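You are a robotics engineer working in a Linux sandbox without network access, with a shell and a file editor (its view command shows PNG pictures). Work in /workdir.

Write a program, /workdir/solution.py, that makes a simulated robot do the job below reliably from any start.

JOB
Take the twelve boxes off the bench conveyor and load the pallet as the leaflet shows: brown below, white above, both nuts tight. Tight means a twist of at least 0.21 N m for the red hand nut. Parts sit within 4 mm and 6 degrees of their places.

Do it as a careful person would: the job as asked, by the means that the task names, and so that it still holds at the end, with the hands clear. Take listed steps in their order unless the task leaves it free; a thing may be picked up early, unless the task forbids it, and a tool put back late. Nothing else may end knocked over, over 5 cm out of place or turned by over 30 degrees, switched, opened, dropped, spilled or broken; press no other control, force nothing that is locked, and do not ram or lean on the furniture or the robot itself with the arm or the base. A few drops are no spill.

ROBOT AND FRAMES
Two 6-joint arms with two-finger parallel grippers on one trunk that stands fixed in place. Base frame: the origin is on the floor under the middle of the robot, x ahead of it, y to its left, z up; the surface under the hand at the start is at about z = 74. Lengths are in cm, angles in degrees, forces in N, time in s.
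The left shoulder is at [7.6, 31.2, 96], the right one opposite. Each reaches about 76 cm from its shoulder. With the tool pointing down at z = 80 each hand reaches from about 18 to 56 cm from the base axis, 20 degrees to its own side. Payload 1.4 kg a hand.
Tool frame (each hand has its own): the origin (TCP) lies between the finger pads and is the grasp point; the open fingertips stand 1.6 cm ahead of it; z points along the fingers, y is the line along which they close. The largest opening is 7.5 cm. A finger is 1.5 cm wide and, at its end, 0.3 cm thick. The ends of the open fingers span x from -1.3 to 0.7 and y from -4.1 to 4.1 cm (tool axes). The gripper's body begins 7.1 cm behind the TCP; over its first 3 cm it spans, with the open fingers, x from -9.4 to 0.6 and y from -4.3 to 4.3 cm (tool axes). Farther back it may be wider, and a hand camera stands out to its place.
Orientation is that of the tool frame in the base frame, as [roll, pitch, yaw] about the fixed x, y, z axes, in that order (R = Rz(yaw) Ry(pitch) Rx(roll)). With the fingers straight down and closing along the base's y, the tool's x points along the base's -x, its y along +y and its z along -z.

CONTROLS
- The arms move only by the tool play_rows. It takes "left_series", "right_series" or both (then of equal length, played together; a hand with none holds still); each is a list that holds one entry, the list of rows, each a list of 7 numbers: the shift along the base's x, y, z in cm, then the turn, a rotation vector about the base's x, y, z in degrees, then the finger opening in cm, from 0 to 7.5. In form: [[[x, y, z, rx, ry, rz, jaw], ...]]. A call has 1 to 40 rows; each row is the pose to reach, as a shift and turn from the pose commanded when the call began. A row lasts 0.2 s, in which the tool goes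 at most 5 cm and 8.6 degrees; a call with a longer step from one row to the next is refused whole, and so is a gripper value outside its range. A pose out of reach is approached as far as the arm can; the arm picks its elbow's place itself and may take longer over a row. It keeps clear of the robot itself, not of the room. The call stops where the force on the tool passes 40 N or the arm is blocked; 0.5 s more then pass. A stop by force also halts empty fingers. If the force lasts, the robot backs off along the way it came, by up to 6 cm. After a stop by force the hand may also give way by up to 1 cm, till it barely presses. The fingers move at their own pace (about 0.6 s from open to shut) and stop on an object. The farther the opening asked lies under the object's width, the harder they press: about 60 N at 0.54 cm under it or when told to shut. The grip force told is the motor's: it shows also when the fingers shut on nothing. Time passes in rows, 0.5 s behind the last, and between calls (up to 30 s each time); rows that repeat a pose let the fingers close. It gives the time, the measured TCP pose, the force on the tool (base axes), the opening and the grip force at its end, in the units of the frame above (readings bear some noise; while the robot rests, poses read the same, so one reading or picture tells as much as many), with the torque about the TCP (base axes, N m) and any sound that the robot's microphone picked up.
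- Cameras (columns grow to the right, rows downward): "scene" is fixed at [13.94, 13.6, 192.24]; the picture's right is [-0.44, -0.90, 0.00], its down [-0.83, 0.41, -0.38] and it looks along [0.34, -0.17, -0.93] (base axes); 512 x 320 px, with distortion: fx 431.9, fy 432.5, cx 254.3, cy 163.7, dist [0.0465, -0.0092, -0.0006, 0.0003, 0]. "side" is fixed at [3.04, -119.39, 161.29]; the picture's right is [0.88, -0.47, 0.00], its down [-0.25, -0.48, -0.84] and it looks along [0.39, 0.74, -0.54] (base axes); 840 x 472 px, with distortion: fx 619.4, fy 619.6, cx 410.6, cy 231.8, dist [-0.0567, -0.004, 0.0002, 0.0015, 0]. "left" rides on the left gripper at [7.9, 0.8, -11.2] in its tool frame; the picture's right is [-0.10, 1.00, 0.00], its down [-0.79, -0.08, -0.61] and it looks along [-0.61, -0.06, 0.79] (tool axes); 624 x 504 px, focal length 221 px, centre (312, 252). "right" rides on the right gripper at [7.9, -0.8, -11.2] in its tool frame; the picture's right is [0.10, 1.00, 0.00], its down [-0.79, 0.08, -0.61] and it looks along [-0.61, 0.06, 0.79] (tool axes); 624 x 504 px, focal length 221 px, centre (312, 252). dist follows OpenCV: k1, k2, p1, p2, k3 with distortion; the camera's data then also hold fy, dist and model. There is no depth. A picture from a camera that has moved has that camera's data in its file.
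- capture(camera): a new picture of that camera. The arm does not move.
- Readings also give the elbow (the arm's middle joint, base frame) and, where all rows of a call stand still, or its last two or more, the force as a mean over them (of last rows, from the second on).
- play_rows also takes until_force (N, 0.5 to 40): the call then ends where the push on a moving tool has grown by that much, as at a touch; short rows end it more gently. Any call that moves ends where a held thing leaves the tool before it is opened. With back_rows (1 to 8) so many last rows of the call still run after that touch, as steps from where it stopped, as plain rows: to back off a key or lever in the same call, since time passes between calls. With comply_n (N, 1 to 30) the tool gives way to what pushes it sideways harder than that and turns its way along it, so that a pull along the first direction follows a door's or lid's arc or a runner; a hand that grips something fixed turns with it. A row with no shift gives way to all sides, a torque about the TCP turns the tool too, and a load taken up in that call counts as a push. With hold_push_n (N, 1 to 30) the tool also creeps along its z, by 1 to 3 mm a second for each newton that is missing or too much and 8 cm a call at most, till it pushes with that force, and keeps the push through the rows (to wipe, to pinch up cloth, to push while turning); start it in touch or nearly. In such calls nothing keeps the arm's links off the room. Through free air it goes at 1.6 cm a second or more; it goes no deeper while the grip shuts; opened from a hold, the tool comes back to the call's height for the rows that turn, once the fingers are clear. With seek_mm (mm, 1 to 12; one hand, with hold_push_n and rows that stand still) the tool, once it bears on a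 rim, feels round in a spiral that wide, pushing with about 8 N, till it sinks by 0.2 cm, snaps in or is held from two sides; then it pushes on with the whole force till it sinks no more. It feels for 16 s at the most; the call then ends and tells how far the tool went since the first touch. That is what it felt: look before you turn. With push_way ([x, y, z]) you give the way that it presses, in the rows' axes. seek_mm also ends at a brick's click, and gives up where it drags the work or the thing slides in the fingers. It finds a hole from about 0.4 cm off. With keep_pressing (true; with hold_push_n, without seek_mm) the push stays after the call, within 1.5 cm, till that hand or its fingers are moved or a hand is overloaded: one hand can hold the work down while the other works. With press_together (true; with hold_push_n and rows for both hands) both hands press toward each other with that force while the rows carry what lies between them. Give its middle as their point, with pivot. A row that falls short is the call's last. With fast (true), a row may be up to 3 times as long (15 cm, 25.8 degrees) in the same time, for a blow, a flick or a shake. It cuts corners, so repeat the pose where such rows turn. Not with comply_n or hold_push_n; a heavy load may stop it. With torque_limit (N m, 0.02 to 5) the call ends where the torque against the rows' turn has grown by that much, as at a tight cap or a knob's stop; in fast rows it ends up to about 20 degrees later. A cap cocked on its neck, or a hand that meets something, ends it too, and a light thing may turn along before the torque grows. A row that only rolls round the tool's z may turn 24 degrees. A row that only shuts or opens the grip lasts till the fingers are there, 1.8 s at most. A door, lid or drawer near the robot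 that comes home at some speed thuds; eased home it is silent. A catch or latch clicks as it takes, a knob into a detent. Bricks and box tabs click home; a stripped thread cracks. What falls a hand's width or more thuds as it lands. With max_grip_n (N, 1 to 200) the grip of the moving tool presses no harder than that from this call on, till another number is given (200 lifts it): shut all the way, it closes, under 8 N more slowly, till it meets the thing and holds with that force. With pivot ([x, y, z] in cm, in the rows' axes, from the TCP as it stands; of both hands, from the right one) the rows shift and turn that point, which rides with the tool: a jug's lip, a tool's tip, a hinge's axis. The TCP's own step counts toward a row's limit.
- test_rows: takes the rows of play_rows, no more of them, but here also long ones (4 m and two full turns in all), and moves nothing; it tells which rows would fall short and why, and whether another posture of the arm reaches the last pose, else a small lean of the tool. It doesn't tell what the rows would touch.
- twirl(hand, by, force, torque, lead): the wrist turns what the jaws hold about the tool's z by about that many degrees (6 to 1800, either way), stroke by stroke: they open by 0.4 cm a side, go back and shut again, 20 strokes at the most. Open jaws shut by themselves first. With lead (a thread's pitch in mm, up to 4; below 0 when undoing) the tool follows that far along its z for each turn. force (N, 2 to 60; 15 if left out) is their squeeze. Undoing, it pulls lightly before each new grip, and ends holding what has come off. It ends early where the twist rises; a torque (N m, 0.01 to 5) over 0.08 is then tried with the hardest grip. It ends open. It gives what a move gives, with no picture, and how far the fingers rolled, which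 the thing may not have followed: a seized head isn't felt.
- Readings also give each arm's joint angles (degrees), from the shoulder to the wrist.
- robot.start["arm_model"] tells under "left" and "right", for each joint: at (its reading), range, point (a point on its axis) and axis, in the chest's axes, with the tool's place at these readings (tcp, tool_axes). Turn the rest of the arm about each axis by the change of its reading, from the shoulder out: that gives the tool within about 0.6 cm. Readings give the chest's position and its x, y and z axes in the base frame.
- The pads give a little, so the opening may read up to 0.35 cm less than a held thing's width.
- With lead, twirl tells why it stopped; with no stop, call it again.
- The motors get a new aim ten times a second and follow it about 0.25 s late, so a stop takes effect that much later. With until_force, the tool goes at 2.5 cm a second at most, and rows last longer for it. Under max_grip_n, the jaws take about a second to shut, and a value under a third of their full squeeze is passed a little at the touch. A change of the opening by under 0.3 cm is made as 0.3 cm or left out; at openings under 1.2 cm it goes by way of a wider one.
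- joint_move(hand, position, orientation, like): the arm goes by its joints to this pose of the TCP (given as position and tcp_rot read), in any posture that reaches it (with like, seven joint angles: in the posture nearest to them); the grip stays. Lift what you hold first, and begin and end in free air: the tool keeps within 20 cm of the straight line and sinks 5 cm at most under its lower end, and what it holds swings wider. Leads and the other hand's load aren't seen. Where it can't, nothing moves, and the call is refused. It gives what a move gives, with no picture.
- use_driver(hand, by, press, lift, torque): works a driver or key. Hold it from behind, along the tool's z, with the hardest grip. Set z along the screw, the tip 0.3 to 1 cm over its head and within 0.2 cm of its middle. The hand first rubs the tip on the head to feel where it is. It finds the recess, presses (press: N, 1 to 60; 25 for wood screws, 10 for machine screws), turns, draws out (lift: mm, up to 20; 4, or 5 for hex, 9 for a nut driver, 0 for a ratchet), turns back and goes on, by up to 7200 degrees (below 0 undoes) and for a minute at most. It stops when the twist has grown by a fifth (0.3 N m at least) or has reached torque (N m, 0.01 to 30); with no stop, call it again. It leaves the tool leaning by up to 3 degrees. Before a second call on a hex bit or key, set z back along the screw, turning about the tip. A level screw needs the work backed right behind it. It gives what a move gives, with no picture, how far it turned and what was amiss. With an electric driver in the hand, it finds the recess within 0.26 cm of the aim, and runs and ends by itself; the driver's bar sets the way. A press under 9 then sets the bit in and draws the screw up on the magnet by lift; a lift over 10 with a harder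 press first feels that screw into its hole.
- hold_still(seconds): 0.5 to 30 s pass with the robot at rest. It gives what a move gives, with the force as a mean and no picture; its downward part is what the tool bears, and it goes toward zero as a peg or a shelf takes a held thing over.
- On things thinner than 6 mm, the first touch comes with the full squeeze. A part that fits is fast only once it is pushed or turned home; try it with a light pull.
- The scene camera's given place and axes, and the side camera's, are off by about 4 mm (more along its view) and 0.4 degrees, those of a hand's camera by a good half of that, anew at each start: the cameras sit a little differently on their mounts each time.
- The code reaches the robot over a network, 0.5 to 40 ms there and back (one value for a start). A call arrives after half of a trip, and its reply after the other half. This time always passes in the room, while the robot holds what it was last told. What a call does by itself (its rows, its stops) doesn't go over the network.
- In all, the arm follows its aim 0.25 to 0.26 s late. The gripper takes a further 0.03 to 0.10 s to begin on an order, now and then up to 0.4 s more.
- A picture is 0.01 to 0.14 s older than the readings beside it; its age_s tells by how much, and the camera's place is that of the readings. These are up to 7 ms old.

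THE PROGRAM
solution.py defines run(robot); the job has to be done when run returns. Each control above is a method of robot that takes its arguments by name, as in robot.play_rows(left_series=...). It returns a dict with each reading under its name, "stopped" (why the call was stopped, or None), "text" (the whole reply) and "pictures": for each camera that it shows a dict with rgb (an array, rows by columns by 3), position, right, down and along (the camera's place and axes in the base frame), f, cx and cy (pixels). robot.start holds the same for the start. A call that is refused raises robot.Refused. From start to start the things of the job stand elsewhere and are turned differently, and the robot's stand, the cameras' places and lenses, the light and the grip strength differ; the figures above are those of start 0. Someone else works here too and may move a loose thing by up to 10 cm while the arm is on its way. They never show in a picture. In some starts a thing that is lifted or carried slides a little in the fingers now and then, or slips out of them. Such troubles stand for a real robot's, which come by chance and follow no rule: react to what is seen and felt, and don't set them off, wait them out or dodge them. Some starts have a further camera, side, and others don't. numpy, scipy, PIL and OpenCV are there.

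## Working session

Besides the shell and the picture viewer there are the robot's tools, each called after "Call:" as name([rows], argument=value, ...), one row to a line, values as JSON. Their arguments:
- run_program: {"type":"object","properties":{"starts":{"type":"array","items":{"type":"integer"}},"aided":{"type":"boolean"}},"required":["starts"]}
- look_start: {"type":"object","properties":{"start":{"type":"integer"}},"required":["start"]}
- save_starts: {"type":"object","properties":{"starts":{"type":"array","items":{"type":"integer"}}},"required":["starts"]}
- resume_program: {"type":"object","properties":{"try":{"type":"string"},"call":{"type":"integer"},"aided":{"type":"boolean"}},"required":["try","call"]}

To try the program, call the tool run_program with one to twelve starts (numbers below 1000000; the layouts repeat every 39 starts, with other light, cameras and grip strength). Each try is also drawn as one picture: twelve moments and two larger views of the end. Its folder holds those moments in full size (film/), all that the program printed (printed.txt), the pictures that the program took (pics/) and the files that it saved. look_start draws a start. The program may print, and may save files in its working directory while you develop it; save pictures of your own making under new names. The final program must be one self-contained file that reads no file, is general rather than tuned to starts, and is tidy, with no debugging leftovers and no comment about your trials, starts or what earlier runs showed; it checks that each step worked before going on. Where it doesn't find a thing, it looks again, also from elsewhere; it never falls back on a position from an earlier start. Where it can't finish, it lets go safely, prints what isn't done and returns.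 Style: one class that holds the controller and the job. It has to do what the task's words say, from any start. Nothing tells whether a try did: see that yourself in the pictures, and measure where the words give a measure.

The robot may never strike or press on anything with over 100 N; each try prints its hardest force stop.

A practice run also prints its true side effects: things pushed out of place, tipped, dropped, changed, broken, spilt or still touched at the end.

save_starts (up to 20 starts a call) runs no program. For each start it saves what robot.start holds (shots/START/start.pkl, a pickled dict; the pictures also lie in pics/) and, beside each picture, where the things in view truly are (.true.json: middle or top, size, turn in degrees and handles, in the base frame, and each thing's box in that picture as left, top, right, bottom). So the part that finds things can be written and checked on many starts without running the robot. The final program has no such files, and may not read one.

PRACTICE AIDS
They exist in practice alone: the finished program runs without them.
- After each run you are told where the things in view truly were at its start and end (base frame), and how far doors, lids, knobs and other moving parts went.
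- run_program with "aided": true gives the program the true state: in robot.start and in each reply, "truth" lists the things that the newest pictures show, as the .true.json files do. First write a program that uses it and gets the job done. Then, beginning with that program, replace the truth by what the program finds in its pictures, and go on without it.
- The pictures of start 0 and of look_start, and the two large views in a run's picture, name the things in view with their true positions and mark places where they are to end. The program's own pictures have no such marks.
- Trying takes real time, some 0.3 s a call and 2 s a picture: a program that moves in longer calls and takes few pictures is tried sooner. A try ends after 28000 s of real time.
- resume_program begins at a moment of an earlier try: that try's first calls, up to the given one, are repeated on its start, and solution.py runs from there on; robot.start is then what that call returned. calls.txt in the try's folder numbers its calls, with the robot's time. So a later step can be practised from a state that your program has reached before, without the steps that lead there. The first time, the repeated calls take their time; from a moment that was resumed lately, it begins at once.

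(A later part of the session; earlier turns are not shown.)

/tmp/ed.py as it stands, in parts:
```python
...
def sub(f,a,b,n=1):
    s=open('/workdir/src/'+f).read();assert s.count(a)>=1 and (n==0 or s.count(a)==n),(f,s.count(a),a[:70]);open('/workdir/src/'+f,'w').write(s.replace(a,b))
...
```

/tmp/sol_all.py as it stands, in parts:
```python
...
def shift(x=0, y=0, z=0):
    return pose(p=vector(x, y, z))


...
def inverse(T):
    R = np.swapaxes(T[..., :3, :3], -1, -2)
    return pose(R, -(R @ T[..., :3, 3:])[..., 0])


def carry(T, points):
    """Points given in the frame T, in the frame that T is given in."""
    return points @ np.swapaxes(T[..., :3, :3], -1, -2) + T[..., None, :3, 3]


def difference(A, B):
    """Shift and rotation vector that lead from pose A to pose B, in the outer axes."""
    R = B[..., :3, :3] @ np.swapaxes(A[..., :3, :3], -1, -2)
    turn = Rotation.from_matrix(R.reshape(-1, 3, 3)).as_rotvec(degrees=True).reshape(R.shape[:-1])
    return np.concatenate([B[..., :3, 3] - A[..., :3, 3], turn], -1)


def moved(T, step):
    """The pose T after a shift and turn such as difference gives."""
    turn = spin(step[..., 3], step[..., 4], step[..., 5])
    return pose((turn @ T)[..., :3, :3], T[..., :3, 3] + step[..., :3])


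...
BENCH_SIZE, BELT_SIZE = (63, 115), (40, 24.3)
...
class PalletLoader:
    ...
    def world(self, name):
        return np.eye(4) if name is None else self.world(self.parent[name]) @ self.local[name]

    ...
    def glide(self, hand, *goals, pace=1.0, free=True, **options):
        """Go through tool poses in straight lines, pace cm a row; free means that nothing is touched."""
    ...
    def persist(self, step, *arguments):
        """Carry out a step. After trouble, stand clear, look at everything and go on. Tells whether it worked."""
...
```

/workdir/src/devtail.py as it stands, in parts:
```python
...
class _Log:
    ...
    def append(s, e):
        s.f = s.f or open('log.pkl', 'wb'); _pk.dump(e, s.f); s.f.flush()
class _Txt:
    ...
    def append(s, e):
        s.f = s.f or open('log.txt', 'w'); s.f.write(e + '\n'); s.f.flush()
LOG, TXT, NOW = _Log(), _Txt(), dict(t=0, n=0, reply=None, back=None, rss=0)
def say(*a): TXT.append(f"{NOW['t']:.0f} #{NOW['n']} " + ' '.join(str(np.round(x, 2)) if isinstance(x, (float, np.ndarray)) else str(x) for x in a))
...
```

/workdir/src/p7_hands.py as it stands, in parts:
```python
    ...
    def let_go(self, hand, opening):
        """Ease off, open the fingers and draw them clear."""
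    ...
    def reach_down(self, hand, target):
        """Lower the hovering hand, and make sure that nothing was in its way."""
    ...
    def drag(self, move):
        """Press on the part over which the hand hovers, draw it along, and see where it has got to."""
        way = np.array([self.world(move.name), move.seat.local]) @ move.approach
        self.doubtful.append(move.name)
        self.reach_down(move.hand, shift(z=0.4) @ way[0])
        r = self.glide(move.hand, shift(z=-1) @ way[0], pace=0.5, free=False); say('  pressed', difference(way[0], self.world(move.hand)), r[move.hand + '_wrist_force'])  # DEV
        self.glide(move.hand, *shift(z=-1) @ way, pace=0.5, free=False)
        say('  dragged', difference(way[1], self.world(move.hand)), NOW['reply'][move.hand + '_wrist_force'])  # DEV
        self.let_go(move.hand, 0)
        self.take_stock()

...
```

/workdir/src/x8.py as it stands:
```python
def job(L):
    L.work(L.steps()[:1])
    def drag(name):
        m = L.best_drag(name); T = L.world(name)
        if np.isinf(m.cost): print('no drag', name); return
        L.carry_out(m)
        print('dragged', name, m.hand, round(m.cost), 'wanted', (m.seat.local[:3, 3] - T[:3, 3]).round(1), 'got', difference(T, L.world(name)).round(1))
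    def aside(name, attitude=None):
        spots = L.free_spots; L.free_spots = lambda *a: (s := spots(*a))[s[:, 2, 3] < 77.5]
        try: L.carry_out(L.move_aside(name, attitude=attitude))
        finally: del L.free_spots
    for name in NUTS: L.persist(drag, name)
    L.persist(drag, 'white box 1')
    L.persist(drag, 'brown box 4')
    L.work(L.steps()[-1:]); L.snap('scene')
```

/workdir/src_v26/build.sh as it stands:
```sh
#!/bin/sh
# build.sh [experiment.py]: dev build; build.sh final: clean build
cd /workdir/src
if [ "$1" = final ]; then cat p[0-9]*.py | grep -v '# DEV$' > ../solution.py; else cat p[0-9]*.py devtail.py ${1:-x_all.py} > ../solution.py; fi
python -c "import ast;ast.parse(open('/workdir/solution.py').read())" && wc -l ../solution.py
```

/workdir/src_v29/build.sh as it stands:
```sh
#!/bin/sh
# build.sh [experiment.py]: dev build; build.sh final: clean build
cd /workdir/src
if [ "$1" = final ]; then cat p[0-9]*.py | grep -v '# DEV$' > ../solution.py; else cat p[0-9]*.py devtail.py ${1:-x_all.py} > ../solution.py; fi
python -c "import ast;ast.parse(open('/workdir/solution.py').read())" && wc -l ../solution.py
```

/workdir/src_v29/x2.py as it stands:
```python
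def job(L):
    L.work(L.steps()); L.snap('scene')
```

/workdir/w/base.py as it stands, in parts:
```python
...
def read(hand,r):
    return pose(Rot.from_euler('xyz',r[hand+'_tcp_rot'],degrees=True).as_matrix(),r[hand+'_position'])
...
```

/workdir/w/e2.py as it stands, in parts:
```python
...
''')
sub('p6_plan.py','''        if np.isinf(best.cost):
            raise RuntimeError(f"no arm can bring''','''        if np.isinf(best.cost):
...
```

Call:
run_program(starts=[75,40,62], aided=true)

```text
start 75: the program ran to its end; ended at 234 s after 74 calls; force stops 0; side effects: none; picture: runs/033_start75/film.png
truly, at the start (base frame, cm): transit pallet middle [42.9, -23.5, 81.8], turned -81.0 degrees; brown coupon box middle [22.3, 12.9, 81.7], turned -90.0 degrees; white coupon box middle [28.7, 13.0, 81.7], turned -89.0 degrees; white coupon box middle [34.4, 13.4, 81.7], turned -91.0 degrees; brown coupon box middle [42.0, 13.7, 81.7], turned -91.0 degrees; white coupon box middle [47.9, 13.1, 81.7], turned -89.0 degrees; brown coupon box middle [54.4, 13.2, 81.7], turned -88.0 degrees; white coupon box middle [23.4, 1.2, 81.7], turned -90.0 degrees; brown coupon box middle [28.7, 1.2, 81.7], turned -89.0 degrees; brown coupon box middle [34.0, 1.3, 81.7], turned -90.0 degrees; white coupon box middle [41.1, 0.8, 81.7], turned -91.0 degrees; brown coupon box middle [46.8, 1.1, 81.7], turned -92.0 degrees; white coupon box middle [54.3, 0.9, 81.7], turned -90.0 degrees; layer plate middle [25.3, -52.8, 75.8], turned -91.0 degrees; corner post middle [24.0, -12.7, 80.2], turned -90.0 degrees; corner post middle [24.0, -17.9, 80.2], turned -90.0 degrees
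truly, at the end (base frame, cm): transit pallet middle [42.9, -23.5, 81.8], turned -81.0 degrees; brown coupon box middle [22.3, 12.9, 81.7], turned -90.0 degrees; white coupon box middle [28.7, 13.0, 81.7], turned -89.0 degrees; white coupon box middle [34.4, 13.4, 81.7], turned -91.0 degrees; brown coupon box middle [42.0, 13.7, 81.7], turned -91.0 degrees; white coupon box middle [47.9, 13.1, 81.7], turned -89.0 degrees; brown coupon box middle [54.4, 13.2, 81.7], turned -88.0 degrees; white coupon box middle [23.6, 0.1, 81.7], turned -90.0 degrees; brown coupon box middle [28.7, 1.2, 81.7], turned -89.0 degrees; brown coupon box middle [34.0, 1.3, 81.7], turned -90.0 degrees; white coupon box middle [41.1, 0.8, 81.7], turned -91.0 degrees; brown coupon box middle [47.1, 0.2, 81.7], turned -92.0 degrees; white coupon box middle [54.3, 0.9, 81.7], turned -90.0 degrees; layer plate middle [25.3, -52.8, 75.8], turned -91.0 degrees; corner post middle [24.0, -12.7, 80.2], turned -90.0 degrees; corner post middle [24.0, -17.9, 80.2], turned -90.0 degrees
100s dragged nut 1 right 33 wanted [ 2.6 -1.5  0. ] got [-0.  -0.  -0.  -0.   0.   0.2]
100s no drag nut 2
159s dragged white box 1 right 35 wanted [ 0.  -7.1  0. ] got [ 0.2 -1.1  0.   0.1 -0.6 -0.4]
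219s dragged brown box 4 left 33 wanted [ 0.  -3.1  0. ] got [ 0.3 -0.8 -0.   0.4 -0.3  0.2]
wall 358 cpu 85 MB 174

start 40: the program ran to its end; ended at 293 s after 93 calls; force stops 0; side effects: none; picture: runs/033_start40/film.png
truly, at the start (base frame, cm): transit pallet middle [48.5, -24.5, 81.8], turned -90.0 degrees; brown coupon box middle [27.3, 12.9, 81.7], turned -90.0 degrees; white coupon box middle [33.5, 13.5, 81.7], turned -87.0 degrees; white coupon box middle [40.1, 13.1, 81.7], turned -89.0 degrees; brown coupon box middle [46.5, 13.2, 81.7], turned -91.0 degrees; white coupon box middle [52.9, 13.1, 81.7], turned -89.0 degrees; brown coupon box middle [59.0, 12.9, 81.7], turned -93.0 degrees; white coupon box middle [28.2, 1.0, 81.7], turned -88.0 degrees; brown coupon box middle [33.7, 1.2, 81.7], turned -89.0 degrees; brown coupon box middle [40.1, 1.2, 81.7], turned -91.0 degrees; white coupon box middle [46.5, 0.9, 81.7], turned -89.0 degrees; brown coupon box middle [51.9, 0.5, 81.7], turned -92.0 degrees; white coupon box middle [59.3, 1.2, 81.7], turned -91.0 degrees; layer plate middle [31.8, -58.6, 75.8], turned -88.0 degrees; corner post middle [29.0, -12.7, 80.2], turned -90.0 degrees; corner post middle [29.0, -17.9, 80.2], turned -90.0 degrees
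truly, at the end (base frame, cm): transit pallet middle [48.5, -24.5, 81.8], turned -90.0 degrees; brown coupon box middle [27.3, 12.9, 81.7], turned -90.0 degrees; white coupon box middle [33.5, 13.5, 81.7], turned -87.0 degrees; white coupon box middle [40.2, 13.9, 81.7], turned -89.0 degrees; brown coupon box middle [46.5, 13.2, 81.7], turned -91.0 degrees; white coupon box middle [52.9, 13.1, 81.7], turned -89.0 degrees; brown coupon box middle [59.0, 12.9, 81.7], turned -93.0 degrees; white coupon box middle [28.2, 1.0, 81.7], turned -88.0 degrees; brown coupon box middle [33.7, 1.2, 81.7], turned -89.0 degrees; brown coupon box middle [40.1, 1.2, 81.7], turned -91.0 degrees; white coupon box middle [46.5, 0.9, 81.7], turned -89.0 degrees; brown coupon box middle [52.8, 0.2, 81.7], turned -94.0 degrees; white coupon box middle [59.3, 1.2, 81.7], turned -91.0 degrees; layer plate middle [31.8, -58.6, 75.8], turned -88.0 degrees; corner post middle [29.0, -12.7, 80.2], turned -90.0 degrees; corner post middle [29.0, -17.9, 80.2], turned -90.0 degrees
110s dragged nut 1 right 33 wanted [0.  3.1 0. ] got [ 0.3  0.9 -0.1 -1.  -0.6 -5.2]
173s dragged nut 2 right 33 wanted [-1.5 -2.6  0. ] got [-0.4 -0.8 -0.  -0.2  0.2 -7.2]
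214s dragged white box 1 left 30 wanted [0.  3.1 0. ] got [ 0.   0.7  0.  -0.8  0.7  0.2]
278s dragged brown box 4 right 36 wanted [ 1.5 -2.6  0. ] got [ 0.8 -0.2 -0.   0.2  0.3 -1.7]
wall 430 cpu 98 MB 176

start 62: the program ran to its end; ended at 271 s after 89 calls; force stops 0; side effects: none; picture: runs/033_start62/film.png
truly, at the start (base frame, cm): transit pallet middle [53.4, -22.9, 81.8], turned -77.0 degrees; brown coupon box middle [32.7, 13.8, 81.7], turned -87.0 degrees; white coupon box middle [38.7, 13.0, 81.7], turned -89.0 degrees; white coupon box middle [44.3, 13.5, 81.7], turned -86.0 degrees; brown coupon box middle [50.2, 13.3, 81.7], turned -84.0 degrees; white coupon box middle [57.9, 13.1, 81.7], turned -89.0 degrees; brown coupon box middle [63.7, 13.3, 81.7], turned -95.0 degrees; white coupon box middle [32.4, 1.1, 81.7], turned -89.0 degrees; brown coupon box middle [38.7, 1.2, 81.7], turned -89.0 degrees; brown coupon box middle [45.9, 1.3, 81.7], turned -96.0 degrees; white coupon box middle [51.7, 1.6, 81.7], turned -90.0 degrees; brown coupon box middle [57.9, 1.2, 81.7], turned -90.0 degrees; white coupon box middle [64.1, 0.5, 81.7], turned -88.0 degrees; layer plate middle [37.1, -56.1, 75.8], turned -87.0 degrees; corner post middle [34.0, -12.7, 80.2], turned -90.0 degrees; corner post middle [34.0, -17.9, 80.2], turned -90.0 degrees
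truly, at the end (base frame, cm): transit pallet middle [53.4, -22.9, 81.8], turned -77.0 degrees; brown coupon box middle [32.7, 13.8, 81.7], turned -87.0 degrees; white coupon box middle [38.8, 13.9, 81.7], turned -89.0 degrees; white coupon box middle [44.3, 13.5, 81.7], turned -86.0 degrees; brown coupon box middle [50.2, 13.3, 81.7], turned -84.0 degrees; white coupon box middle [57.9, 13.1, 81.7], turned -89.0 degrees; brown coupon box middle [63.7, 13.3, 81.7], turned -95.0 degrees; white coupon box middle [32.4, 1.1, 81.7], turned -89.0 degrees; brown coupon box middle [38.7, 1.2, 81.7], turned -89.0 degrees; brown coupon box middle [45.9, 1.3, 81.7], turned -96.0 degrees; white coupon box middle [51.7, 1.6, 81.7], turned -90.0 degrees; brown coupon box middle [58.3, 0.6, 81.7], turned -91.0 degrees; white coupon box middle [64.1, 0.5, 81.7], turned -88.0 degrees; layer plate middle [37.1, -56.1, 75.8], turned -87.0 degrees; corner post middle [34.0, -12.7, 80.2], turned -90.0 degrees; corner post middle [34.0, -17.9, 80.2], turned -90.0 degrees
99s dragged nut 1 right 33 wanted [-1.5 -2.6  0. ] got [-0.3 -1.5 -0.  -0.6 -0.8  2.2]
152s dragged nut 2 right 34 wanted [0.  3.1 0. ] got [-0.   1.2 -0.  -0.1 -0.  -0.1]
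200s dragged white box 1 left 33 wanted [0.  3.1 0. ] got [ 0.1  0.7  0.  -1.3 -0.2 -0.5]
255s dragged brown box 4 right 39 wanted [ 0.  -3.1  0. ] got [ 0.4 -0.5 -0.   0.2  0.4 -1. ]
wall 421 cpu 100 MB 173
```

```bash
cd /workdir/runs; grep -h -E "MOVE|pressed|dragged|at grip|PRINT|STOCK|SEARCH" 033_start75/log.txt 033_start40/log.txt | cut -c1-220
```

```text
58 #19 MOVE right nut 1 [ 24.51 -36.37] -> None [ 27.15 -37.89] cost 33.05 grip [-0.1  -0.24  3.26] [-0.12 -0.03 -0.99] pitch DRAG open 0
75 #22   at grip [-0.1  -0.08  0.   -0.3   0.2  -0.06]
76 #23   pressed [ 0.   -0.07  0.29 -0.2   0.27 -0.06] [-1.7, -1.5, 17.6]
78 #24   dragged [-2.46  1.21  0.25  3.15  6.04  0.09] [-2.3, 1.2, 8.9]
85 #30   STOCK {'nut 1': np.float64(0.78)}
90 #32   SEARCH nut 1 1 [0.78 0.74] [ 24.48 -36.39  74.82] [0. 0. 1.] moved 0.03
100 #34   SEARCH nut 1 2 [0.79 0.76 0.73] [ 24.47 -36.41  74.82] [0. 0. 1.] moved 0.05
100 #34 PRINT dragged nut 1 right 33 wanted [ 2.6 -1.5  0. ] got [-0.  -0.  -0.  -0.   0.   0.2]
100 #34 PRINT no drag nut 2
100 #34 MOVE right white box 1 [24.23  0.4 ] -> None [24.23 -6.72] cost 35.38 grip [ 0.75 -0.19  7.  ] [ 0.11  0.1  -0.99] pitch DRAG open 0
118 #37   at grip [ 0.15 -0.01  0.08  0.1  -0.22  0.04]
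119 #38   pressed [ 0.11  0.07  0.23  0.27 -0.32  0.12] [3.8, 0.2, 7.9]
123 #39   dragged [ 1.03  1.75  0.14  4.4  -2.06 -0.11] [1.5, 2.8, 1.7]
132 #45   STOCK {'white box 1': np.float64(0.4)}
139 #47   SEARCH white box 1 1 [0.72 0.62] [24.51 -0.69 81.73] [-0.04  0.01  1.  ] moved 1.16
159 #51   SEARCH white box 1 2 [0.7  0.61 0.56] [24.4  -0.76 81.69] [-0.02 -0.01  1.  ] moved 1.16
159 #51 PRINT dragged white box 1 right 35 wanted [ 0.  -7.1  0. ] got [ 0.2 -1.1  0.   0.1 -0.6 -0.4]
159 #51 MOVE left brown box 4 [47.59  0.15] -> None [47.59 -2.9 ] cost 33.37 grip [1.12 0.54 6.93] [-0.14 -0.3  -0.94] pitch DRAG open 0
184 #56   at grip [ 0.02  0.01  0.15 -0.01  0.   -0.05]
185 #57   pressed [ 0.05 -0.13  0.22 -0.36 -0.48 -0.09] [6.5, -2.6, 5.9]
188 #58   dragged [ 0.27  1.6   0.2   2.57 -0.68  0.8 ] [-3.9, 4.4, 2.7]
197 #64   STOCK {'brown box 4': np.float64(0.38)}
202 #66   SEARCH brown box 4 1 [0.73 0.59] [47.83 -0.68 81.65] [0.02 0.   1.  ] moved 0.88
219 #70   SEARCH brown box 4 2 [0.68 0.63 0.67] [47.92 -0.64 81.59] [ 0. -0.  1.] moved 0.86
219 #70 PRINT dragged brown box 4 left 33 wanted [ 0.  -3.1  0. ] got [ 0.3 -0.8 -0.   0.4 -0.3  0.2]
56 #19 MOVE right nut 1 [ 35.58 -21.97] -> None [ 35.58 -18.92] cost 32.69 grip [ 0.22 -0.35  3.27] [ 0.  0. -1.] pitch DRAG open 0
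77 #22   at grip [0.08 0.   0.09 0.2  0.02 0.13]
78 #23   pressed [ 0.08  0.12  0.34  0.15 -0.1   0.21] [-2.0, 0.3, 11.5]
80 #24   dragged [ 0.15 -1.52  0.41 -3.99 -0.58 -0.51] [-0.6, -1.6, 6.9]
90 #30   STOCK {'nut 1': -1}
94 #32   SEARCH nut 1 1 [0.78 0.72] [ 35.85 -21.04  74.8 ] [-0.02  0.01  1.  ] moved 1.0
110 #36   SEARCH nut 1 2 [0.78 0.72 0.68] [ 35.85 -21.01  74.73] [-0.01  0.02  1.  ] moved 1.02
110 #36 PRINT dragged nut 1 right 33 wanted [0.  3.1 0. ] got [ 0.3  0.9 -0.1 -1.  -0.6 -5.2]
110 #36 MOVE right nut 2 [ 33.3  -12.23] -> None [ 31.77 -14.87] cost 32.81 grip [0.01 0.41 3.27] [-0. -0. -1.] pitch DRAG open 0
139 #41   at grip [ 0.02  0.    0.12 -0.05 -0.02  0.18]
140 #42   pressed [-0.04  0.08  0.33 -0.1  -0.03  0.29] [1.4, -0.2, 8.1]
143 #43   dragged [ 1.16  1.44  0.41  3.7  -2.37 -0.19] [3.6, 4.1, 6.6]
151 #49   STOCK {'nut 2': -1}
156 #51   SEARCH nut 2 1 [0.76 0.73] [ 32.9  -13.13  74.83] [0. 0. 1.] moved 0.96
173 #55   SEARCH nut 2 2 [0.74 0.73 0.72] [ 32.93 -13.    74.81] [0. 0. 1.] moved 0.83
173 #55 PRINT dragged nut 2 right 33 wanted [-1.5 -2.6  0. ] got [-0.4 -0.8 -0.  -0.2  0.2 -7.2]
173 #55 MOVE left white box 1 [39.23 14.14] -> None [39.23 17.19] cost 29.7 grip [-0.88  0.02  7.03] [-0. -0. -1.] pitch DRAG open 0
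188 #58   at grip [ 0.12 -0.   -0.03 -0.03  0.13  0.07]
190 #59   pressed [ 0.14 -0.02  0.2  -0.65 -0.31  0.11] [0.3, 1.0, 7.6]
192 #60   dragged [ 0.31 -1.63  0.27 -3.92 -1.18 -0.14] [2.2, -3.6, 3.4]
200 #66   STOCK {'white box 1': np.float64(0.43)}
205 #68   SEARCH white box 1 1 [0.61 0.73] [39.38 14.89 81.73] [-0.   -0.01  1.  ] moved 0.73
214 #70   SEARCH white box 1 2 [0.62 0.72 0.65] [39.31 14.86 81.71] [0.01 0.01 1.  ] moved 0.65
214 #70 PRINT dragged white box 1 left 30 wanted [0.  3.1 0. ] got [ 0.   0.7  0.  -0.8  0.7  0.2]
214 #70 MOVE right brown box 4 [51.23  1.52] -> None [52.75 -1.13] cost 36.21 grip [0.71 0.74 6.99] [ 0.04 -0.17 -0.99] pitch DRAG open 0
241 #75   at grip [-0.03  0.06  0.05  0.    0.16 -0.07]
242 #76   pressed [ 0.01  0.07  0.47  0.65 -0.83 -0.04] [4.9, 4.7, 6.2]
245 #77   dragged [ 0.07  1.59  0.42  2.98 -1.51  1.2 ] [0.8, 3.3, 2.9]
256 #83   STOCK {'brown box 4': np.float64(0.44)}
262 #85   SEARCH brown box 4 1 [0.69 0.62] [52.08  1.19 81.63] [0.   0.01 1.  ] moved 0.96
278 #89   SEARCH brown box 4 2 [0.72 0.61 0.7 ] [52.07  1.25 81.61] [ 0.   -0.01  1.  ] moved 0.92
278 #89 PRINT dragged brown box 4 right 36 wanted [ 1.5 -2.6  0. ] got [ 0.8 -0.2 -0.   0.2  0.3 -1.7]
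```

```bash
cd /workdir/w; cat ed.py; python - <<'E'
import re
f='/workdir/src/p7_hands.py';s=open(f).read()
a=s.index('        way = np.array([self.world(move.name), move.seat.local]) @ move.approach');b=s.index('        self.let_go(move.hand, 0)')
s=s[:a]+'''        start, end = np.array([self.world(move.name), move.seat.local]) @ move.approach
        way = difference(start, end)
        beyond = moved(end, 1.5 * way / norm(way))    # the soft wrist trails
        self.doubtful.append(move.name)
        self.reach_down(move.hand, shift(z=0.6) @ start)
        self.glide(move.hand, *shift(z=-0.6) @ (start, beyond), pace=0.5, free=False)
        say('  dragged', difference(end, self.world(move.hand)), NOW['reply'][move.hand + '_wrist_force'])  # DEV
'''+s[b:]
open(f,'w').write(s)
f='/workdir/src/x8.py';s=open(f).read()
s=s.replace("    L.persist(drag, 'white box 1')\n    L.persist(drag, 'brown box 4')\n","    L.persist(aside, 'brown box 4')\n    L.persist(drag, 'brown box 4')\n    L.persist(drag, 'brown box 4')\n")
open(f,'w').write(s)
E
cd ../src; ./build.sh x8.py; cat /tmp/a.txt /tmp/b.txt | grep -c . ; grep FAIL /tmp/a.txt /tmp/b.txt
```

```text
import re
def sub(f,a,b,n=1):
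    s=open('/workdir/src/'+f).read();assert s.count(a)>=1 and (n==0 or s.count(a)==n),(f,s.count(a),a[:70]);open('/workdir/src/'+f,'w').write(s.replace(a,b))
def fn(f,name,new):
    "replace function/method `name` in file f"
    s=open('/workdir/src/'+f).read();m=re.search(r'^( *)def '+name+r'\(',s,re.M);assert m,name
    ind=m.group(1);e=re.search(r'\n\n+(?= {0,%d}[^ \n])'%len(ind),s[m.start():])
    end=m.start()+e.start() if e else len(s.rstrip('\n'))
    open('/workdir/src/'+f,'w').write(s[:m.start()]+new.strip('\n')+s[end:] if new else s[:m.start()]+s[end:].lstrip('\n'))
2036 ../solution.py
39
```

Call:
run_program(starts=[75,40,62], aided=true)

```text
start 75: the program ran to its end; ended at 227 s after 81 calls; force stops 0; side effects: none; picture: runs/034_start75/film.png
truly, at the start (base frame, cm): transit pallet middle [42.9, -23.5, 81.8], turned -81.0 degrees; brown coupon box middle [22.3, 12.9, 81.7], turned -90.0 degrees; white coupon box middle [28.7, 13.0, 81.7], turned -89.0 degrees; white coupon box middle [34.4, 13.4, 81.7], turned -91.0 degrees; brown coupon box middle [42.0, 13.7, 81.7], turned -91.0 degrees; white coupon box middle [47.9, 13.1, 81.7], turned -89.0 degrees; brown coupon box middle [54.4, 13.2, 81.7], turned -88.0 degrees; white coupon box middle [23.4, 1.2, 81.7], turned -90.0 degrees; brown coupon box middle [28.7, 1.2, 81.7], turned -89.0 degrees; brown coupon box middle [34.0, 1.3, 81.7], turned -90.0 degrees; white coupon box middle [41.1, 0.8, 81.7], turned -91.0 degrees; brown coupon box middle [46.8, 1.1, 81.7], turned -92.0 degrees; white coupon box middle [54.3, 0.9, 81.7], turned -90.0 degrees; layer plate middle [25.3, -52.8, 75.8], turned -91.0 degrees; corner post middle [24.0, -12.7, 80.2], turned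 -90.0 degrees; corner post middle [24.0, -17.9, 80.2], turned -90.0 degrees
truly, at the end (base frame, cm): transit pallet middle [42.9, -23.5, 81.8], turned -81.0 degrees; brown coupon box middle [22.3, 12.9, 81.7], turned -90.0 degrees; white coupon box middle [28.7, 13.0, 81.7], turned -89.0 degrees; white coupon box middle [34.4, 13.4, 81.7], turned -91.0 degrees; brown coupon box middle [42.0, 13.7, 81.7], turned -91.0 degrees; white coupon box middle [47.9, 13.1, 81.7], turned -89.0 degrees; brown coupon box middle [54.4, 13.2, 81.7], turned -88.0 degrees; white coupon box middle [23.4, 1.2, 81.7], turned -90.0 degrees; brown coupon box middle [28.7, 1.2, 81.7], turned -89.0 degrees; brown coupon box middle [34.0, 1.3, 81.7], turned -90.0 degrees; white coupon box middle [41.1, 0.8, 81.7], turned -91.0 degrees; brown coupon box middle [42.8, 27.1, 76.7], turned 1.0 degrees; white coupon box middle [54.3, 0.9, 81.7], turned -90.0 degrees; layer plate middle [25.3, -52.8, 75.8], turned -91.0 degrees; corner post middle [24.0, -12.7, 80.2], turned -90.0 degrees; corner post middle [24.0, -17.9, 80.2], turned -90.0 degrees
88s dragged nut 1 right 33 wanted [ 2.6 -1.5  0. ] got [ 1.5 -0.8 -0.1  1.7  0.5  6.6]
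88s no drag nut 2
166s dragged brown box 4 left 29 wanted [-1.5  2.6  0. ] got [-0.2  0.1 -0.1 -1.8  0.6 -0.9]
211s dragged brown box 4 left 29 wanted [-2.6  1.5  0. ] got [-1.   0.6 -0.  -0.1 -0.7  0. ]
wall 328 cpu 88 MB 172

start 40: the program ran to its end; ended at 327 s after 117 calls; force stops 0; side effects: none; picture: runs/034_start40/film.png
truly, at the start (base frame, cm): transit pallet middle [48.5, -24.5, 81.8], turned -90.0 degrees; brown coupon box middle [27.3, 12.9, 81.7], turned -90.0 degrees; white coupon box middle [33.5, 13.5, 81.7], turned -87.0 degrees; white coupon box middle [40.1, 13.1, 81.7], turned -89.0 degrees; brown coupon box middle [46.5, 13.2, 81.7], turned -91.0 degrees; white coupon box middle [52.9, 13.1, 81.7], turned -89.0 degrees; brown coupon box middle [59.0, 12.9, 81.7], turned -93.0 degrees; white coupon box middle [28.2, 1.0, 81.7], turned -88.0 degrees; brown coupon box middle [33.7, 1.2, 81.7], turned -89.0 degrees; brown coupon box middle [40.1, 1.2, 81.7], turned -91.0 degrees; white coupon box middle [46.5, 0.9, 81.7], turned -89.0 degrees; brown coupon box middle [51.9, 0.5, 81.7], turned -92.0 degrees; white coupon box middle [59.3, 1.2, 81.7], turned -91.0 degrees; layer plate middle [31.8, -58.6, 75.8], turned -88.0 degrees; corner post middle [29.0, -12.7, 80.2], turned -90.0 degrees; corner post middle [29.0, -17.9, 80.2], turned -90.0 degrees
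truly, at the end (base frame, cm): transit pallet middle [48.5, -24.5, 81.8], turned -90.0 degrees; brown coupon box middle [27.3, 12.9, 81.7], turned -90.0 degrees; white coupon box middle [33.5, 13.5, 81.7], turned -87.0 degrees; white coupon box middle [40.1, 13.1, 81.7], turned -89.0 degrees; brown coupon box middle [46.5, 13.2, 81.7], turned -91.0 degrees; white coupon box middle [52.9, 13.1, 81.7], turned -89.0 degrees; brown coupon box middle [59.0, 12.9, 81.7], turned -93.0 degrees; white coupon box middle [28.2, 1.0, 81.7], turned -88.0 degrees; brown coupon box middle [33.7, 1.2, 81.7], turned -89.0 degrees; brown coupon box middle [40.1, 1.2, 81.7], turned -91.0 degrees; white coupon box middle [46.5, 0.9, 81.7], turned -89.0 degrees; brown coupon box middle [41.3, 27.4, 76.7], turned -157.0 degrees; white coupon box middle [59.3, 1.2, 81.7], turned -91.0 degrees; layer plate middle [31.8, -58.6, 75.8], turned -88.0 degrees; corner post middle [29.0, -12.7, 80.2], turned -90.0 degrees; corner post middle [29.0, -17.9, 80.2], turned -90.0 degrees
94s dragged nut 1 right 33 wanted [ 0.  -3.1  0. ] got [ 1.2 -3.6  0.   0.3  0.1 -7.2]
151s dragged nut 2 right 33 wanted [ 0.  -3.1  0. ] got [-0.  -2.9 -0.   1.8  4.3 -3.9]
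171s Trouble: the left arm was stopped: stopped in row 4 (left hand): the held thing left the tool; the commanded pose is now the measured one
277s dragged brown box 4 left 29 wanted [-1.5  2.6  0. ] got [-0.4  0.9 -0.1 -1.3  0.  -0.9]
315s dragged brown box 4 left 29 wanted [-1.5  2.6  0. ] got [-0.4  1.4 -0.   0.2 -0.   0.3]
wall 472 cpu 113 MB 176

start 62: the program ran to its end; ended at 293 s after 96 calls; force stops 0; side effects: none; picture: runs/034_start62/film.png
truly, at the start (base frame, cm): transit pallet middle [53.4, -22.9, 81.8], turned -77.0 degrees; brown coupon box middle [32.7, 13.8, 81.7], turned -87.0 degrees; white coupon box middle [38.7, 13.0, 81.7], turned -89.0 degrees; white coupon box middle [44.3, 13.5, 81.7], turned -86.0 degrees; brown coupon box middle [50.2, 13.3, 81.7], turned -84.0 degrees; white coupon box middle [57.9, 13.1, 81.7], turned -89.0 degrees; brown coupon box middle [63.7, 13.3, 81.7], turned -95.0 degrees; white coupon box middle [32.4, 1.1, 81.7], turned -89.0 degrees; brown coupon box middle [38.7, 1.2, 81.7], turned -89.0 degrees; brown coupon box middle [45.9, 1.3, 81.7], turned -96.0 degrees; white coupon box middle [51.7, 1.6, 81.7], turned -90.0 degrees; brown coupon box middle [57.9, 1.2, 81.7], turned -90.0 degrees; white coupon box middle [64.1, 0.5, 81.7], turned -88.0 degrees; layer plate middle [37.1, -56.1, 75.8], turned -87.0 degrees; corner post middle [34.0, -12.7, 80.2], turned -90.0 degrees; corner post middle [34.0, -17.9, 80.2], turned -90.0 degrees
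truly, at the end (base frame, cm): transit pallet middle [53.4, -22.9, 81.8], turned -77.0 degrees; brown coupon box middle [32.7, 13.8, 81.7], turned -87.0 degrees; white coupon box middle [38.7, 13.0, 81.7], turned -89.0 degrees; white coupon box middle [44.3, 13.5, 81.7], turned -86.0 degrees; brown coupon box middle [50.2, 13.3, 81.7], turned -84.0 degrees; white coupon box middle [57.9, 13.1, 81.7], turned -89.0 degrees; brown coupon box middle [63.7, 13.3, 81.7], turned -95.0 degrees; white coupon box middle [32.4, 1.1, 81.7], turned -89.0 degrees; brown coupon box middle [38.7, 1.2, 81.7], turned -89.0 degrees; brown coupon box middle [45.9, 1.3, 81.7], turned -96.0 degrees; white coupon box middle [51.7, 1.6, 81.7], turned -90.0 degrees; brown coupon box middle [39.9, -34.2, 76.7], turned -109.0 degrees; white coupon box middle [64.1, 0.5, 81.7], turned -88.0 degrees; layer plate middle [37.1, -56.1, 75.8], turned -87.0 degrees; corner post middle [34.0, -12.7, 80.2], turned -90.0 degrees; corner post middle [34.0, -17.9, 80.2], turned -90.0 degrees
89s dragged nut 1 right 33 wanted [-2.6 -1.5  0. ] got [-2.8 -1.8 -0.   0.   0.2 -1.2]
142s dragged nut 2 right 33 wanted [0.  3.1 0. ] got [-0.   3.2 -0.  -0.   0.1 -6.6]
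229s dragged brown box 4 right 29 wanted [ 1.5 -2.6  0. ] got [ 1.3 -2.7  0.1  0.5 -0.7 -0.9]
272s dragged brown box 4 right 29 wanted [-1.5  2.6  0. ] got [-1.   2.4  0.  -0.7  0.1 -0.4]
wall 431 cpu 119 MB 175
```

```bash
cd /workdir/runs; grep -h -E "DRAG|dragged" 034_start*/log.txt | cut -c1-220
```

```text
52 #19 MOVE right nut 1 [ 35.57 -22.05] -> None [ 35.57 -25.1 ] cost 32.75 grip [-0.31  0.37  3.27] [ 0.02 -0.04 -1.  ] pitch DRAG open 0
71 #24   dragged [ 1.27 -0.75  0.37  0.8  -2.72  0.27] [1.4, 2.5, 4.3]
94 #34 PRINT dragged nut 1 right 33 wanted [ 0.  -3.1  0. ] got [ 1.2 -3.6  0.   0.3  0.1 -7.2]
94 #34 MOVE right nut 2 [ 33.28 -12.34] -> None [ 33.28 -15.39] cost 32.76 grip [0.02 0.42 3.27] [ 0. -0. -1.] pitch DRAG open 0
121 #38   dragged [ 0.25 -0.49  0.27  2.36 -0.59 -0.31] [1.2, 3.5, 2.7]
151 #50 PRINT dragged nut 2 right 33 wanted [ 0.  -3.1  0. ] got [-0.  -2.9 -0.   1.8  4.3 -3.9]
244 #85 MOVE left brown box 4 [41.01 26.28] -> None [39.48 28.92] cost 29.02 grip [-0.14  0.86  7.04] [ 0.   -0.01 -1.  ] pitch DRAG open 0
255 #89   dragged [ 0.19  0.64  0.49 -1.37 -2.    0.04] [0.1, -2.3, 6.3]
277 #99 PRINT dragged brown box 4 left 29 wanted [-1.5  2.6  0. ] got [-0.4  0.9 -0.1 -1.3  0.  -0.9]
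277 #99 MOVE left brown box 4 [40.58 27.18] -> None [39.05 29.82] cost 28.99 grip [-0.11  0.94  7.02] [-0.01 -0.03 -1.  ] pitch DRAG open 0
294 #103   dragged [ 0.44  0.47  0.65 -2.26 -2.4   0.16] [1.6, -2.0, 5.5]
315 #113 PRINT dragged brown box 4 left 29 wanted [-1.5  2.6  0. ] got [-0.4  1.4 -0.   0.2 -0.   0.3]
50 #19 MOVE right nut 1 [ 36.28 -33.74] -> None [ 33.64 -35.27] cost 32.68 grip [0.42 0.17 3.27] [-0.04  0.02 -1.  ] pitch DRAG open 0
68 #23   dragged [-0.38 -0.75 -0.15  0.28 -1.84 -0.05] [4.3, -0.9, 2.4]
89 #33 PRINT dragged nut 1 right 33 wanted [-2.6 -1.5  0. ] got [-2.8 -1.8 -0.   0.   0.2 -1.2]
89 #33 MOVE right nut 2 [ 28.94 -20.71] -> None [ 28.94 -17.66] cost 33.19 grip [ 0.3  -0.17  3.27] [ 0.06  0.02 -1.  ] pitch DRAG open 0
111 #37   dragged [ 0.12  0.64 -0.14 -2.39 -1.08 -0.21] [-0.8, -1.3, 2.7]
142 #49 PRINT dragged nut 2 right 33 wanted [0.  3.1 0. ] got [-0.   3.2 -0.  -0.   0.1 -6.6]
187 #64 MOVE right brown box 4 [ 40.01 -33.66] -> None [ 41.54 -36.3 ] cost 29.1 grip [0.59 0.71 7.01] [ 0. -0. -1.] pitch DRAG open 0
203 #68   dragged [ 0.04 -0.64  0.12  1.17  2.04 -0.34] [-2.6, 2.1, 2.2]
229 #78 PRINT dragged brown box 4 right 29 wanted [ 1.5 -2.6  0. ] got [ 1.3 -2.7  0.1  0.5 -0.7 -0.9]
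229 #78 MOVE right brown box 4 [ 41.32 -36.4 ] -> None [ 39.8  -33.76] cost 29.14 grip [-0.56 -0.65  7.03] [-0.   -0.01 -1.  ] pitch DRAG open 0
248 #82   dragged [ 0.47  0.49  0.14 -1.55 -2.71 -0.42] [2.6, -2.4, 1.8]
272 #92 PRINT dragged brown box 4 right 29 wanted [-1.5  2.6  0. ] got [-1.   2.4  0.  -0.7  0.1 -0.4]
53 #19 MOVE right nut 1 [ 24.39 -36.08] -> None [ 27.03 -37.6 ] cost 32.84 grip [-0.16 -0.25  3.27] [-0.07 -0.04 -1.  ] pitch DRAG open 0
69 #23   dragged [-0.84  0.42  0.18  2.58  4.75 -0.29] [-1.2, 1.2, 5.2]
88 #33 PRINT dragged nut 1 right 33 wanted [ 2.6 -1.5  0. ] got [ 1.5 -0.8 -0.1  1.7  0.5  6.6]
132 #49 MOVE left brown box 4 [44.71 26.08] -> None [43.18 28.72] cost 29.17 grip [-0.42  0.66  7.05] [-0.02  0.02 -1.  ] pitch DRAG open 0
144 #53   dragged [ 1.    0.96  0.61 -1.1  -4.22  0.08] [3.5, -0.5, 5.4]
166 #63 PRINT dragged brown box 4 left 29 wanted [-1.5  2.6  0. ] got [-0.2  0.1 -0.1 -1.8  0.6 -0.9]
166 #63 MOVE left brown box 4 [44.51 26.21] -> None [41.87 27.74] cost 29.11 grip [-0.76  0.45  7.03] [ 0.  0. -1.] pitch DRAG open 0
189 #67   dragged [-0.05  0.34  0.09 -1.13 -2.71 -0.02] [-2.8, -1.5, 1.8]
211 #77 PRINT dragged brown box 4 left 29 wanted [-2.6  1.5  0. ] got [-1.   0.6 -0.  -0.1 -0.7  0. ]
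```

```bash
cd /workdir; ls runs | awk -F'_start' '{a[$1]=a[$1]" "$2"("$2%39")"} END{for(k in a) print k":"a[k]}' | sort | tail -16; diff <(cat src_v29/p[0-9]*.py) <(cat src/p[0-9]*.py) | cut -c1-170; df -h /workdir | tail -1
```

```text
019: 4(4)
020: 4(4)
021: 4(4)
022: 4(4)
023: 11(11) 16(16) 26(26) 3(3) 46(7) 51(12)
024: 1(1) 13(13) 16(16) 17(17) 19(19) 24(24) 3(3) 38(38) 51(12) 7(7)
025: 18(18) 21(21) 25(25) 27(27) 29(29) 30(30) 38(38) 8(8)
026: 14(14) 16(16) 17(17) 2(2) 26(26) 29(29) 3(3) 38(38) 51(12) 7(7)
027: 18(18) 21(21) 25(25) 27(27) 29(29) 30(30) 38(38) 8(8)
028: 41(2) 42(3) 46(7) 50(11) 53(14) 56(17) 58(19) 68(29) 77(38) 90(12)
029: 40(1) 43(4) 44(5) 45(6) 47(8) 48(9) 49(10) 59(20)
030: 41(2)
031: 41(2)
032: 100(22) 101(23) 104(26) 106(28) 109(31) 110(32) 111(33) 112(34) 113(35) 114(36) 115(37) 117(0)
033: 40(1) 62(23) 75(36)
034: 40(1) 62(23) 75(36)
313c313
< SOLIDS["trunk"] = [(0, 0, 32.6, 90, 60, 85.3), (0, 0, 23.5, 70, 60, 98), (0, 0, 24, 24, 0, 170)]
---
> SOLIDS["trunk"] = [(0, 0, 33.6, 90, 60, 85.5), (0, 0, 23.5, 70, 60, 98), (0, 0, 24, 24, 0, 170)]
614a615,618
> PITCHES = np.array([0, -7, 7, -14, 14, -20, 20, -26, 26, -32, 32])    # of the tool along its closing line
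> # The most pitch that a part allows, and how much higher and wider the fingers must stand for each radian of it.
> PITCHING = {"brown": (32, 0, 3.7), "white": (32, 0, 3.7), "post": (20, 1, 2), "nut": (20, 1.7, 1),
>             "plate": (32, 1.6, 2.5), "lid": (32, 1.6, 2.5)}
1259c1263
<             for yaw, along, tilt, depth in product(range(0, 90, 15 if kind == "nut" else 90),
---
>             for yaw, along, tilt, depth in product(np.arange(0, 90, 7.5 if kind == "nut" else 90),
1293,1296c1297,1300
<         for pitch in (0, -7, 7, -14, 14, -20, 20, -26, 26, -32, 32)[:11 if name in BOXES or kind in HANDLE else 3]:
<             raise_by = 1.6 * abs(np.radians(pitch)) * (kind in HANDLE)
<             tools = shift(z=raise_by) @ pitched(T @ grips.tools, pitch)
<             width = grips.width + abs(np.radians(pitch)) * (2.5 if kind in HANDLE else 3.7)
---
>         most, rise, widening = PITCHING[kind]
>         for pitch in PITCHES[np.abs(PITCHES) <= most]:
>             tools = shift(z=rise * abs(np.radians(pitch))) @ pitched(T @ grips.tools, pitch)
>             width = grips.width + widening * abs(np.radians(pitch))
1333c1337,1341
<         return min(moves, key=lambda move: move.cost)
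---
>         return cheapest(moves)
> 
>     def on_bench(self, points):
>         """For each set of points, whether it lies well within the bench's edges."""
>         return (np.abs(carry(inverse(self.world("bench")), points)[..., :2]) < np.divide(BENCH_SIZE, 2) - 1.5).all((1, 2))
1343a1352
>         spots = spots[self.on_bench(carry(spots, hull))]
1345,1346d1353
<         on_bench = (np.abs(carry(inverse(self.world("bench")), points)[..., :2]) < np.array(BENCH_SIZE) / 2 - 1.5)
<         spots, points = spots[on_bench.all((1, 2))], points[on_bench.all((1, 2))]
1383a1391,1412
>     def best_drag(self, name):
>         """The easiest way to draw a part, with shut fingertips pressed on its top, to where it can be gripped."""
>         T, kind, drags = self.world(name), kind_of(name), [Record(cost=np.inf)]
>         size = np.array(HANDLE.get(kind, SIZE[kind]))
>         top = (T @ shift(z=size[2] / 2))[:3, 3] + (0, 0, 0.5 / (np.abs(T[2, :3]) / size).max())
>         yaw, lean, roll = self.random.uniform(0, (360, 65, 360), (800, 3)).T
>         attitudes = spin(z=yaw) @ spin(y=lean) @ spin(z=roll) @ FINGERTIPS_DOWN
>         ways = np.vstack([circle(0, 0, length, 0) for length in (3, 7)])
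>         gaps = clearance(carry(pose(p=np.linspace(0, ways, 5) + (0, 0, 0.8)) @ T, hull_points(kind)), 0,
>                          self.solids([name]))
>         for way in ways[(gaps.min(0) > gaps[0].clip(max=0.2) - 0.2) & self.on_bench(top + ways[:, None])]:
>             tools, goal = pose(p=top - size.min() / 4 * way / norm(way)) @ attitudes, pose(p=way) @ T
>             afterwards = self.best_move(name, None, goal).cost + norm(way) + 2 * DETOUR
>             for hand in SIDE if np.isfinite(afterwards) else ():
>                 cost = afterwards + (lean / 25) ** 2
>                 for step in (np.eye(4), pose(p=way)):
>                     solids = self.solids([name], [(kind, shift(z=-1) @ step @ T)])
>                     cost += self.stances(hand, step @ tools, backed(step @ tools, HOVER), 0 * lean, solids)[0]
>                 drags.append(Record(cost=cost.min(), hand=hand, name=name, seat=Record(parent=None, local=goal),
>                                     grip=None, approach=inverse(T) @ tools[cost.argmin()], opening=0))
>         return cheapest(drags)
> 
1385c1414
<         """What to do next to get one of these parts into a seat: go there, go halfway, or make room."""
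---
>         """What to do next to get one of these parts into a seat: go there, go halfway, make room, or drag it."""
1400a1430,1431
>         if pick.cost > 3 * DETOUR and (drag := self.best_drag(pick.name)).cost < pick.cost:
>             return drag
1653a1685,1696
>     def drag(self, move):
>         """Press on the part over which the hand hovers, draw it along, and see where it has got to."""
>         start, end = np.array([self.world(move.name), move.seat.local]) @ move.approach
>         way = difference(start, end)
>         beyond = moved(end, 1.5 * way / norm(way))    # the soft wrist trails
>         self.doubtful.append(move.name)
>         self.reach_down(move.hand, shift(z=0.6) @ start)
>         self.glide(move.hand, *shift(z=-0.6) @ (start, beyond), pace=0.5, free=False)
>         say('  dragged', difference(end, self.world(move.hand)), NOW['reply'][move.hand + '_wrist_force'])  # DEV
>         self.let_go(move.hand, 0)
>         self.take_stock()
> 
1857c1900
<         say('MOVE', move.hand, move.name, self.world(move.name)[:2, 3], '->', move.seat.parent, move.seat.local[:2, 3], 'cost', move.cost, 'grip', move.grip[:3, 3], mov
---
>         say('MOVE', move.hand, move.name, self.world(move.name)[:2, 3], '->', move.seat.parent, move.seat.local[:2, 3], 'cost', move.cost, 'grip', move.approach[:3, 3],
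1859,1860c1902,1906
<             self.pick(move)
<             self.place(move.hand, move.name, move.seat)
---
>             if move.grip is None:
>                 self.drag(move)
>             else:
>                 self.pick(move)
>                 self.place(move.hand, move.name, move.seat)
/dev/vda        252G   16G   66G  20% /
```

```bash
cd /workdir/w; python - <<'E'
from ed import *
sub('p6_plan.py','''        return (np.abs(carry(inverse(self.world("bench")), points)[..., :2]) < np.divide(BENCH_SIZE, 2) - 1.5).all((1, 2))
''','''        from_middle = carry(inverse(self.world("bench")), points)[..., :2]
        return (np.abs(from_middle) < np.divide(BENCH_SIZE, 2) - 1.5).all((1, 2))
''')
E
cd ../src; ./build.sh x2.py; cp -r /workdir/src /workdir/src_v35
```

```text
2023 ../solution.py
```

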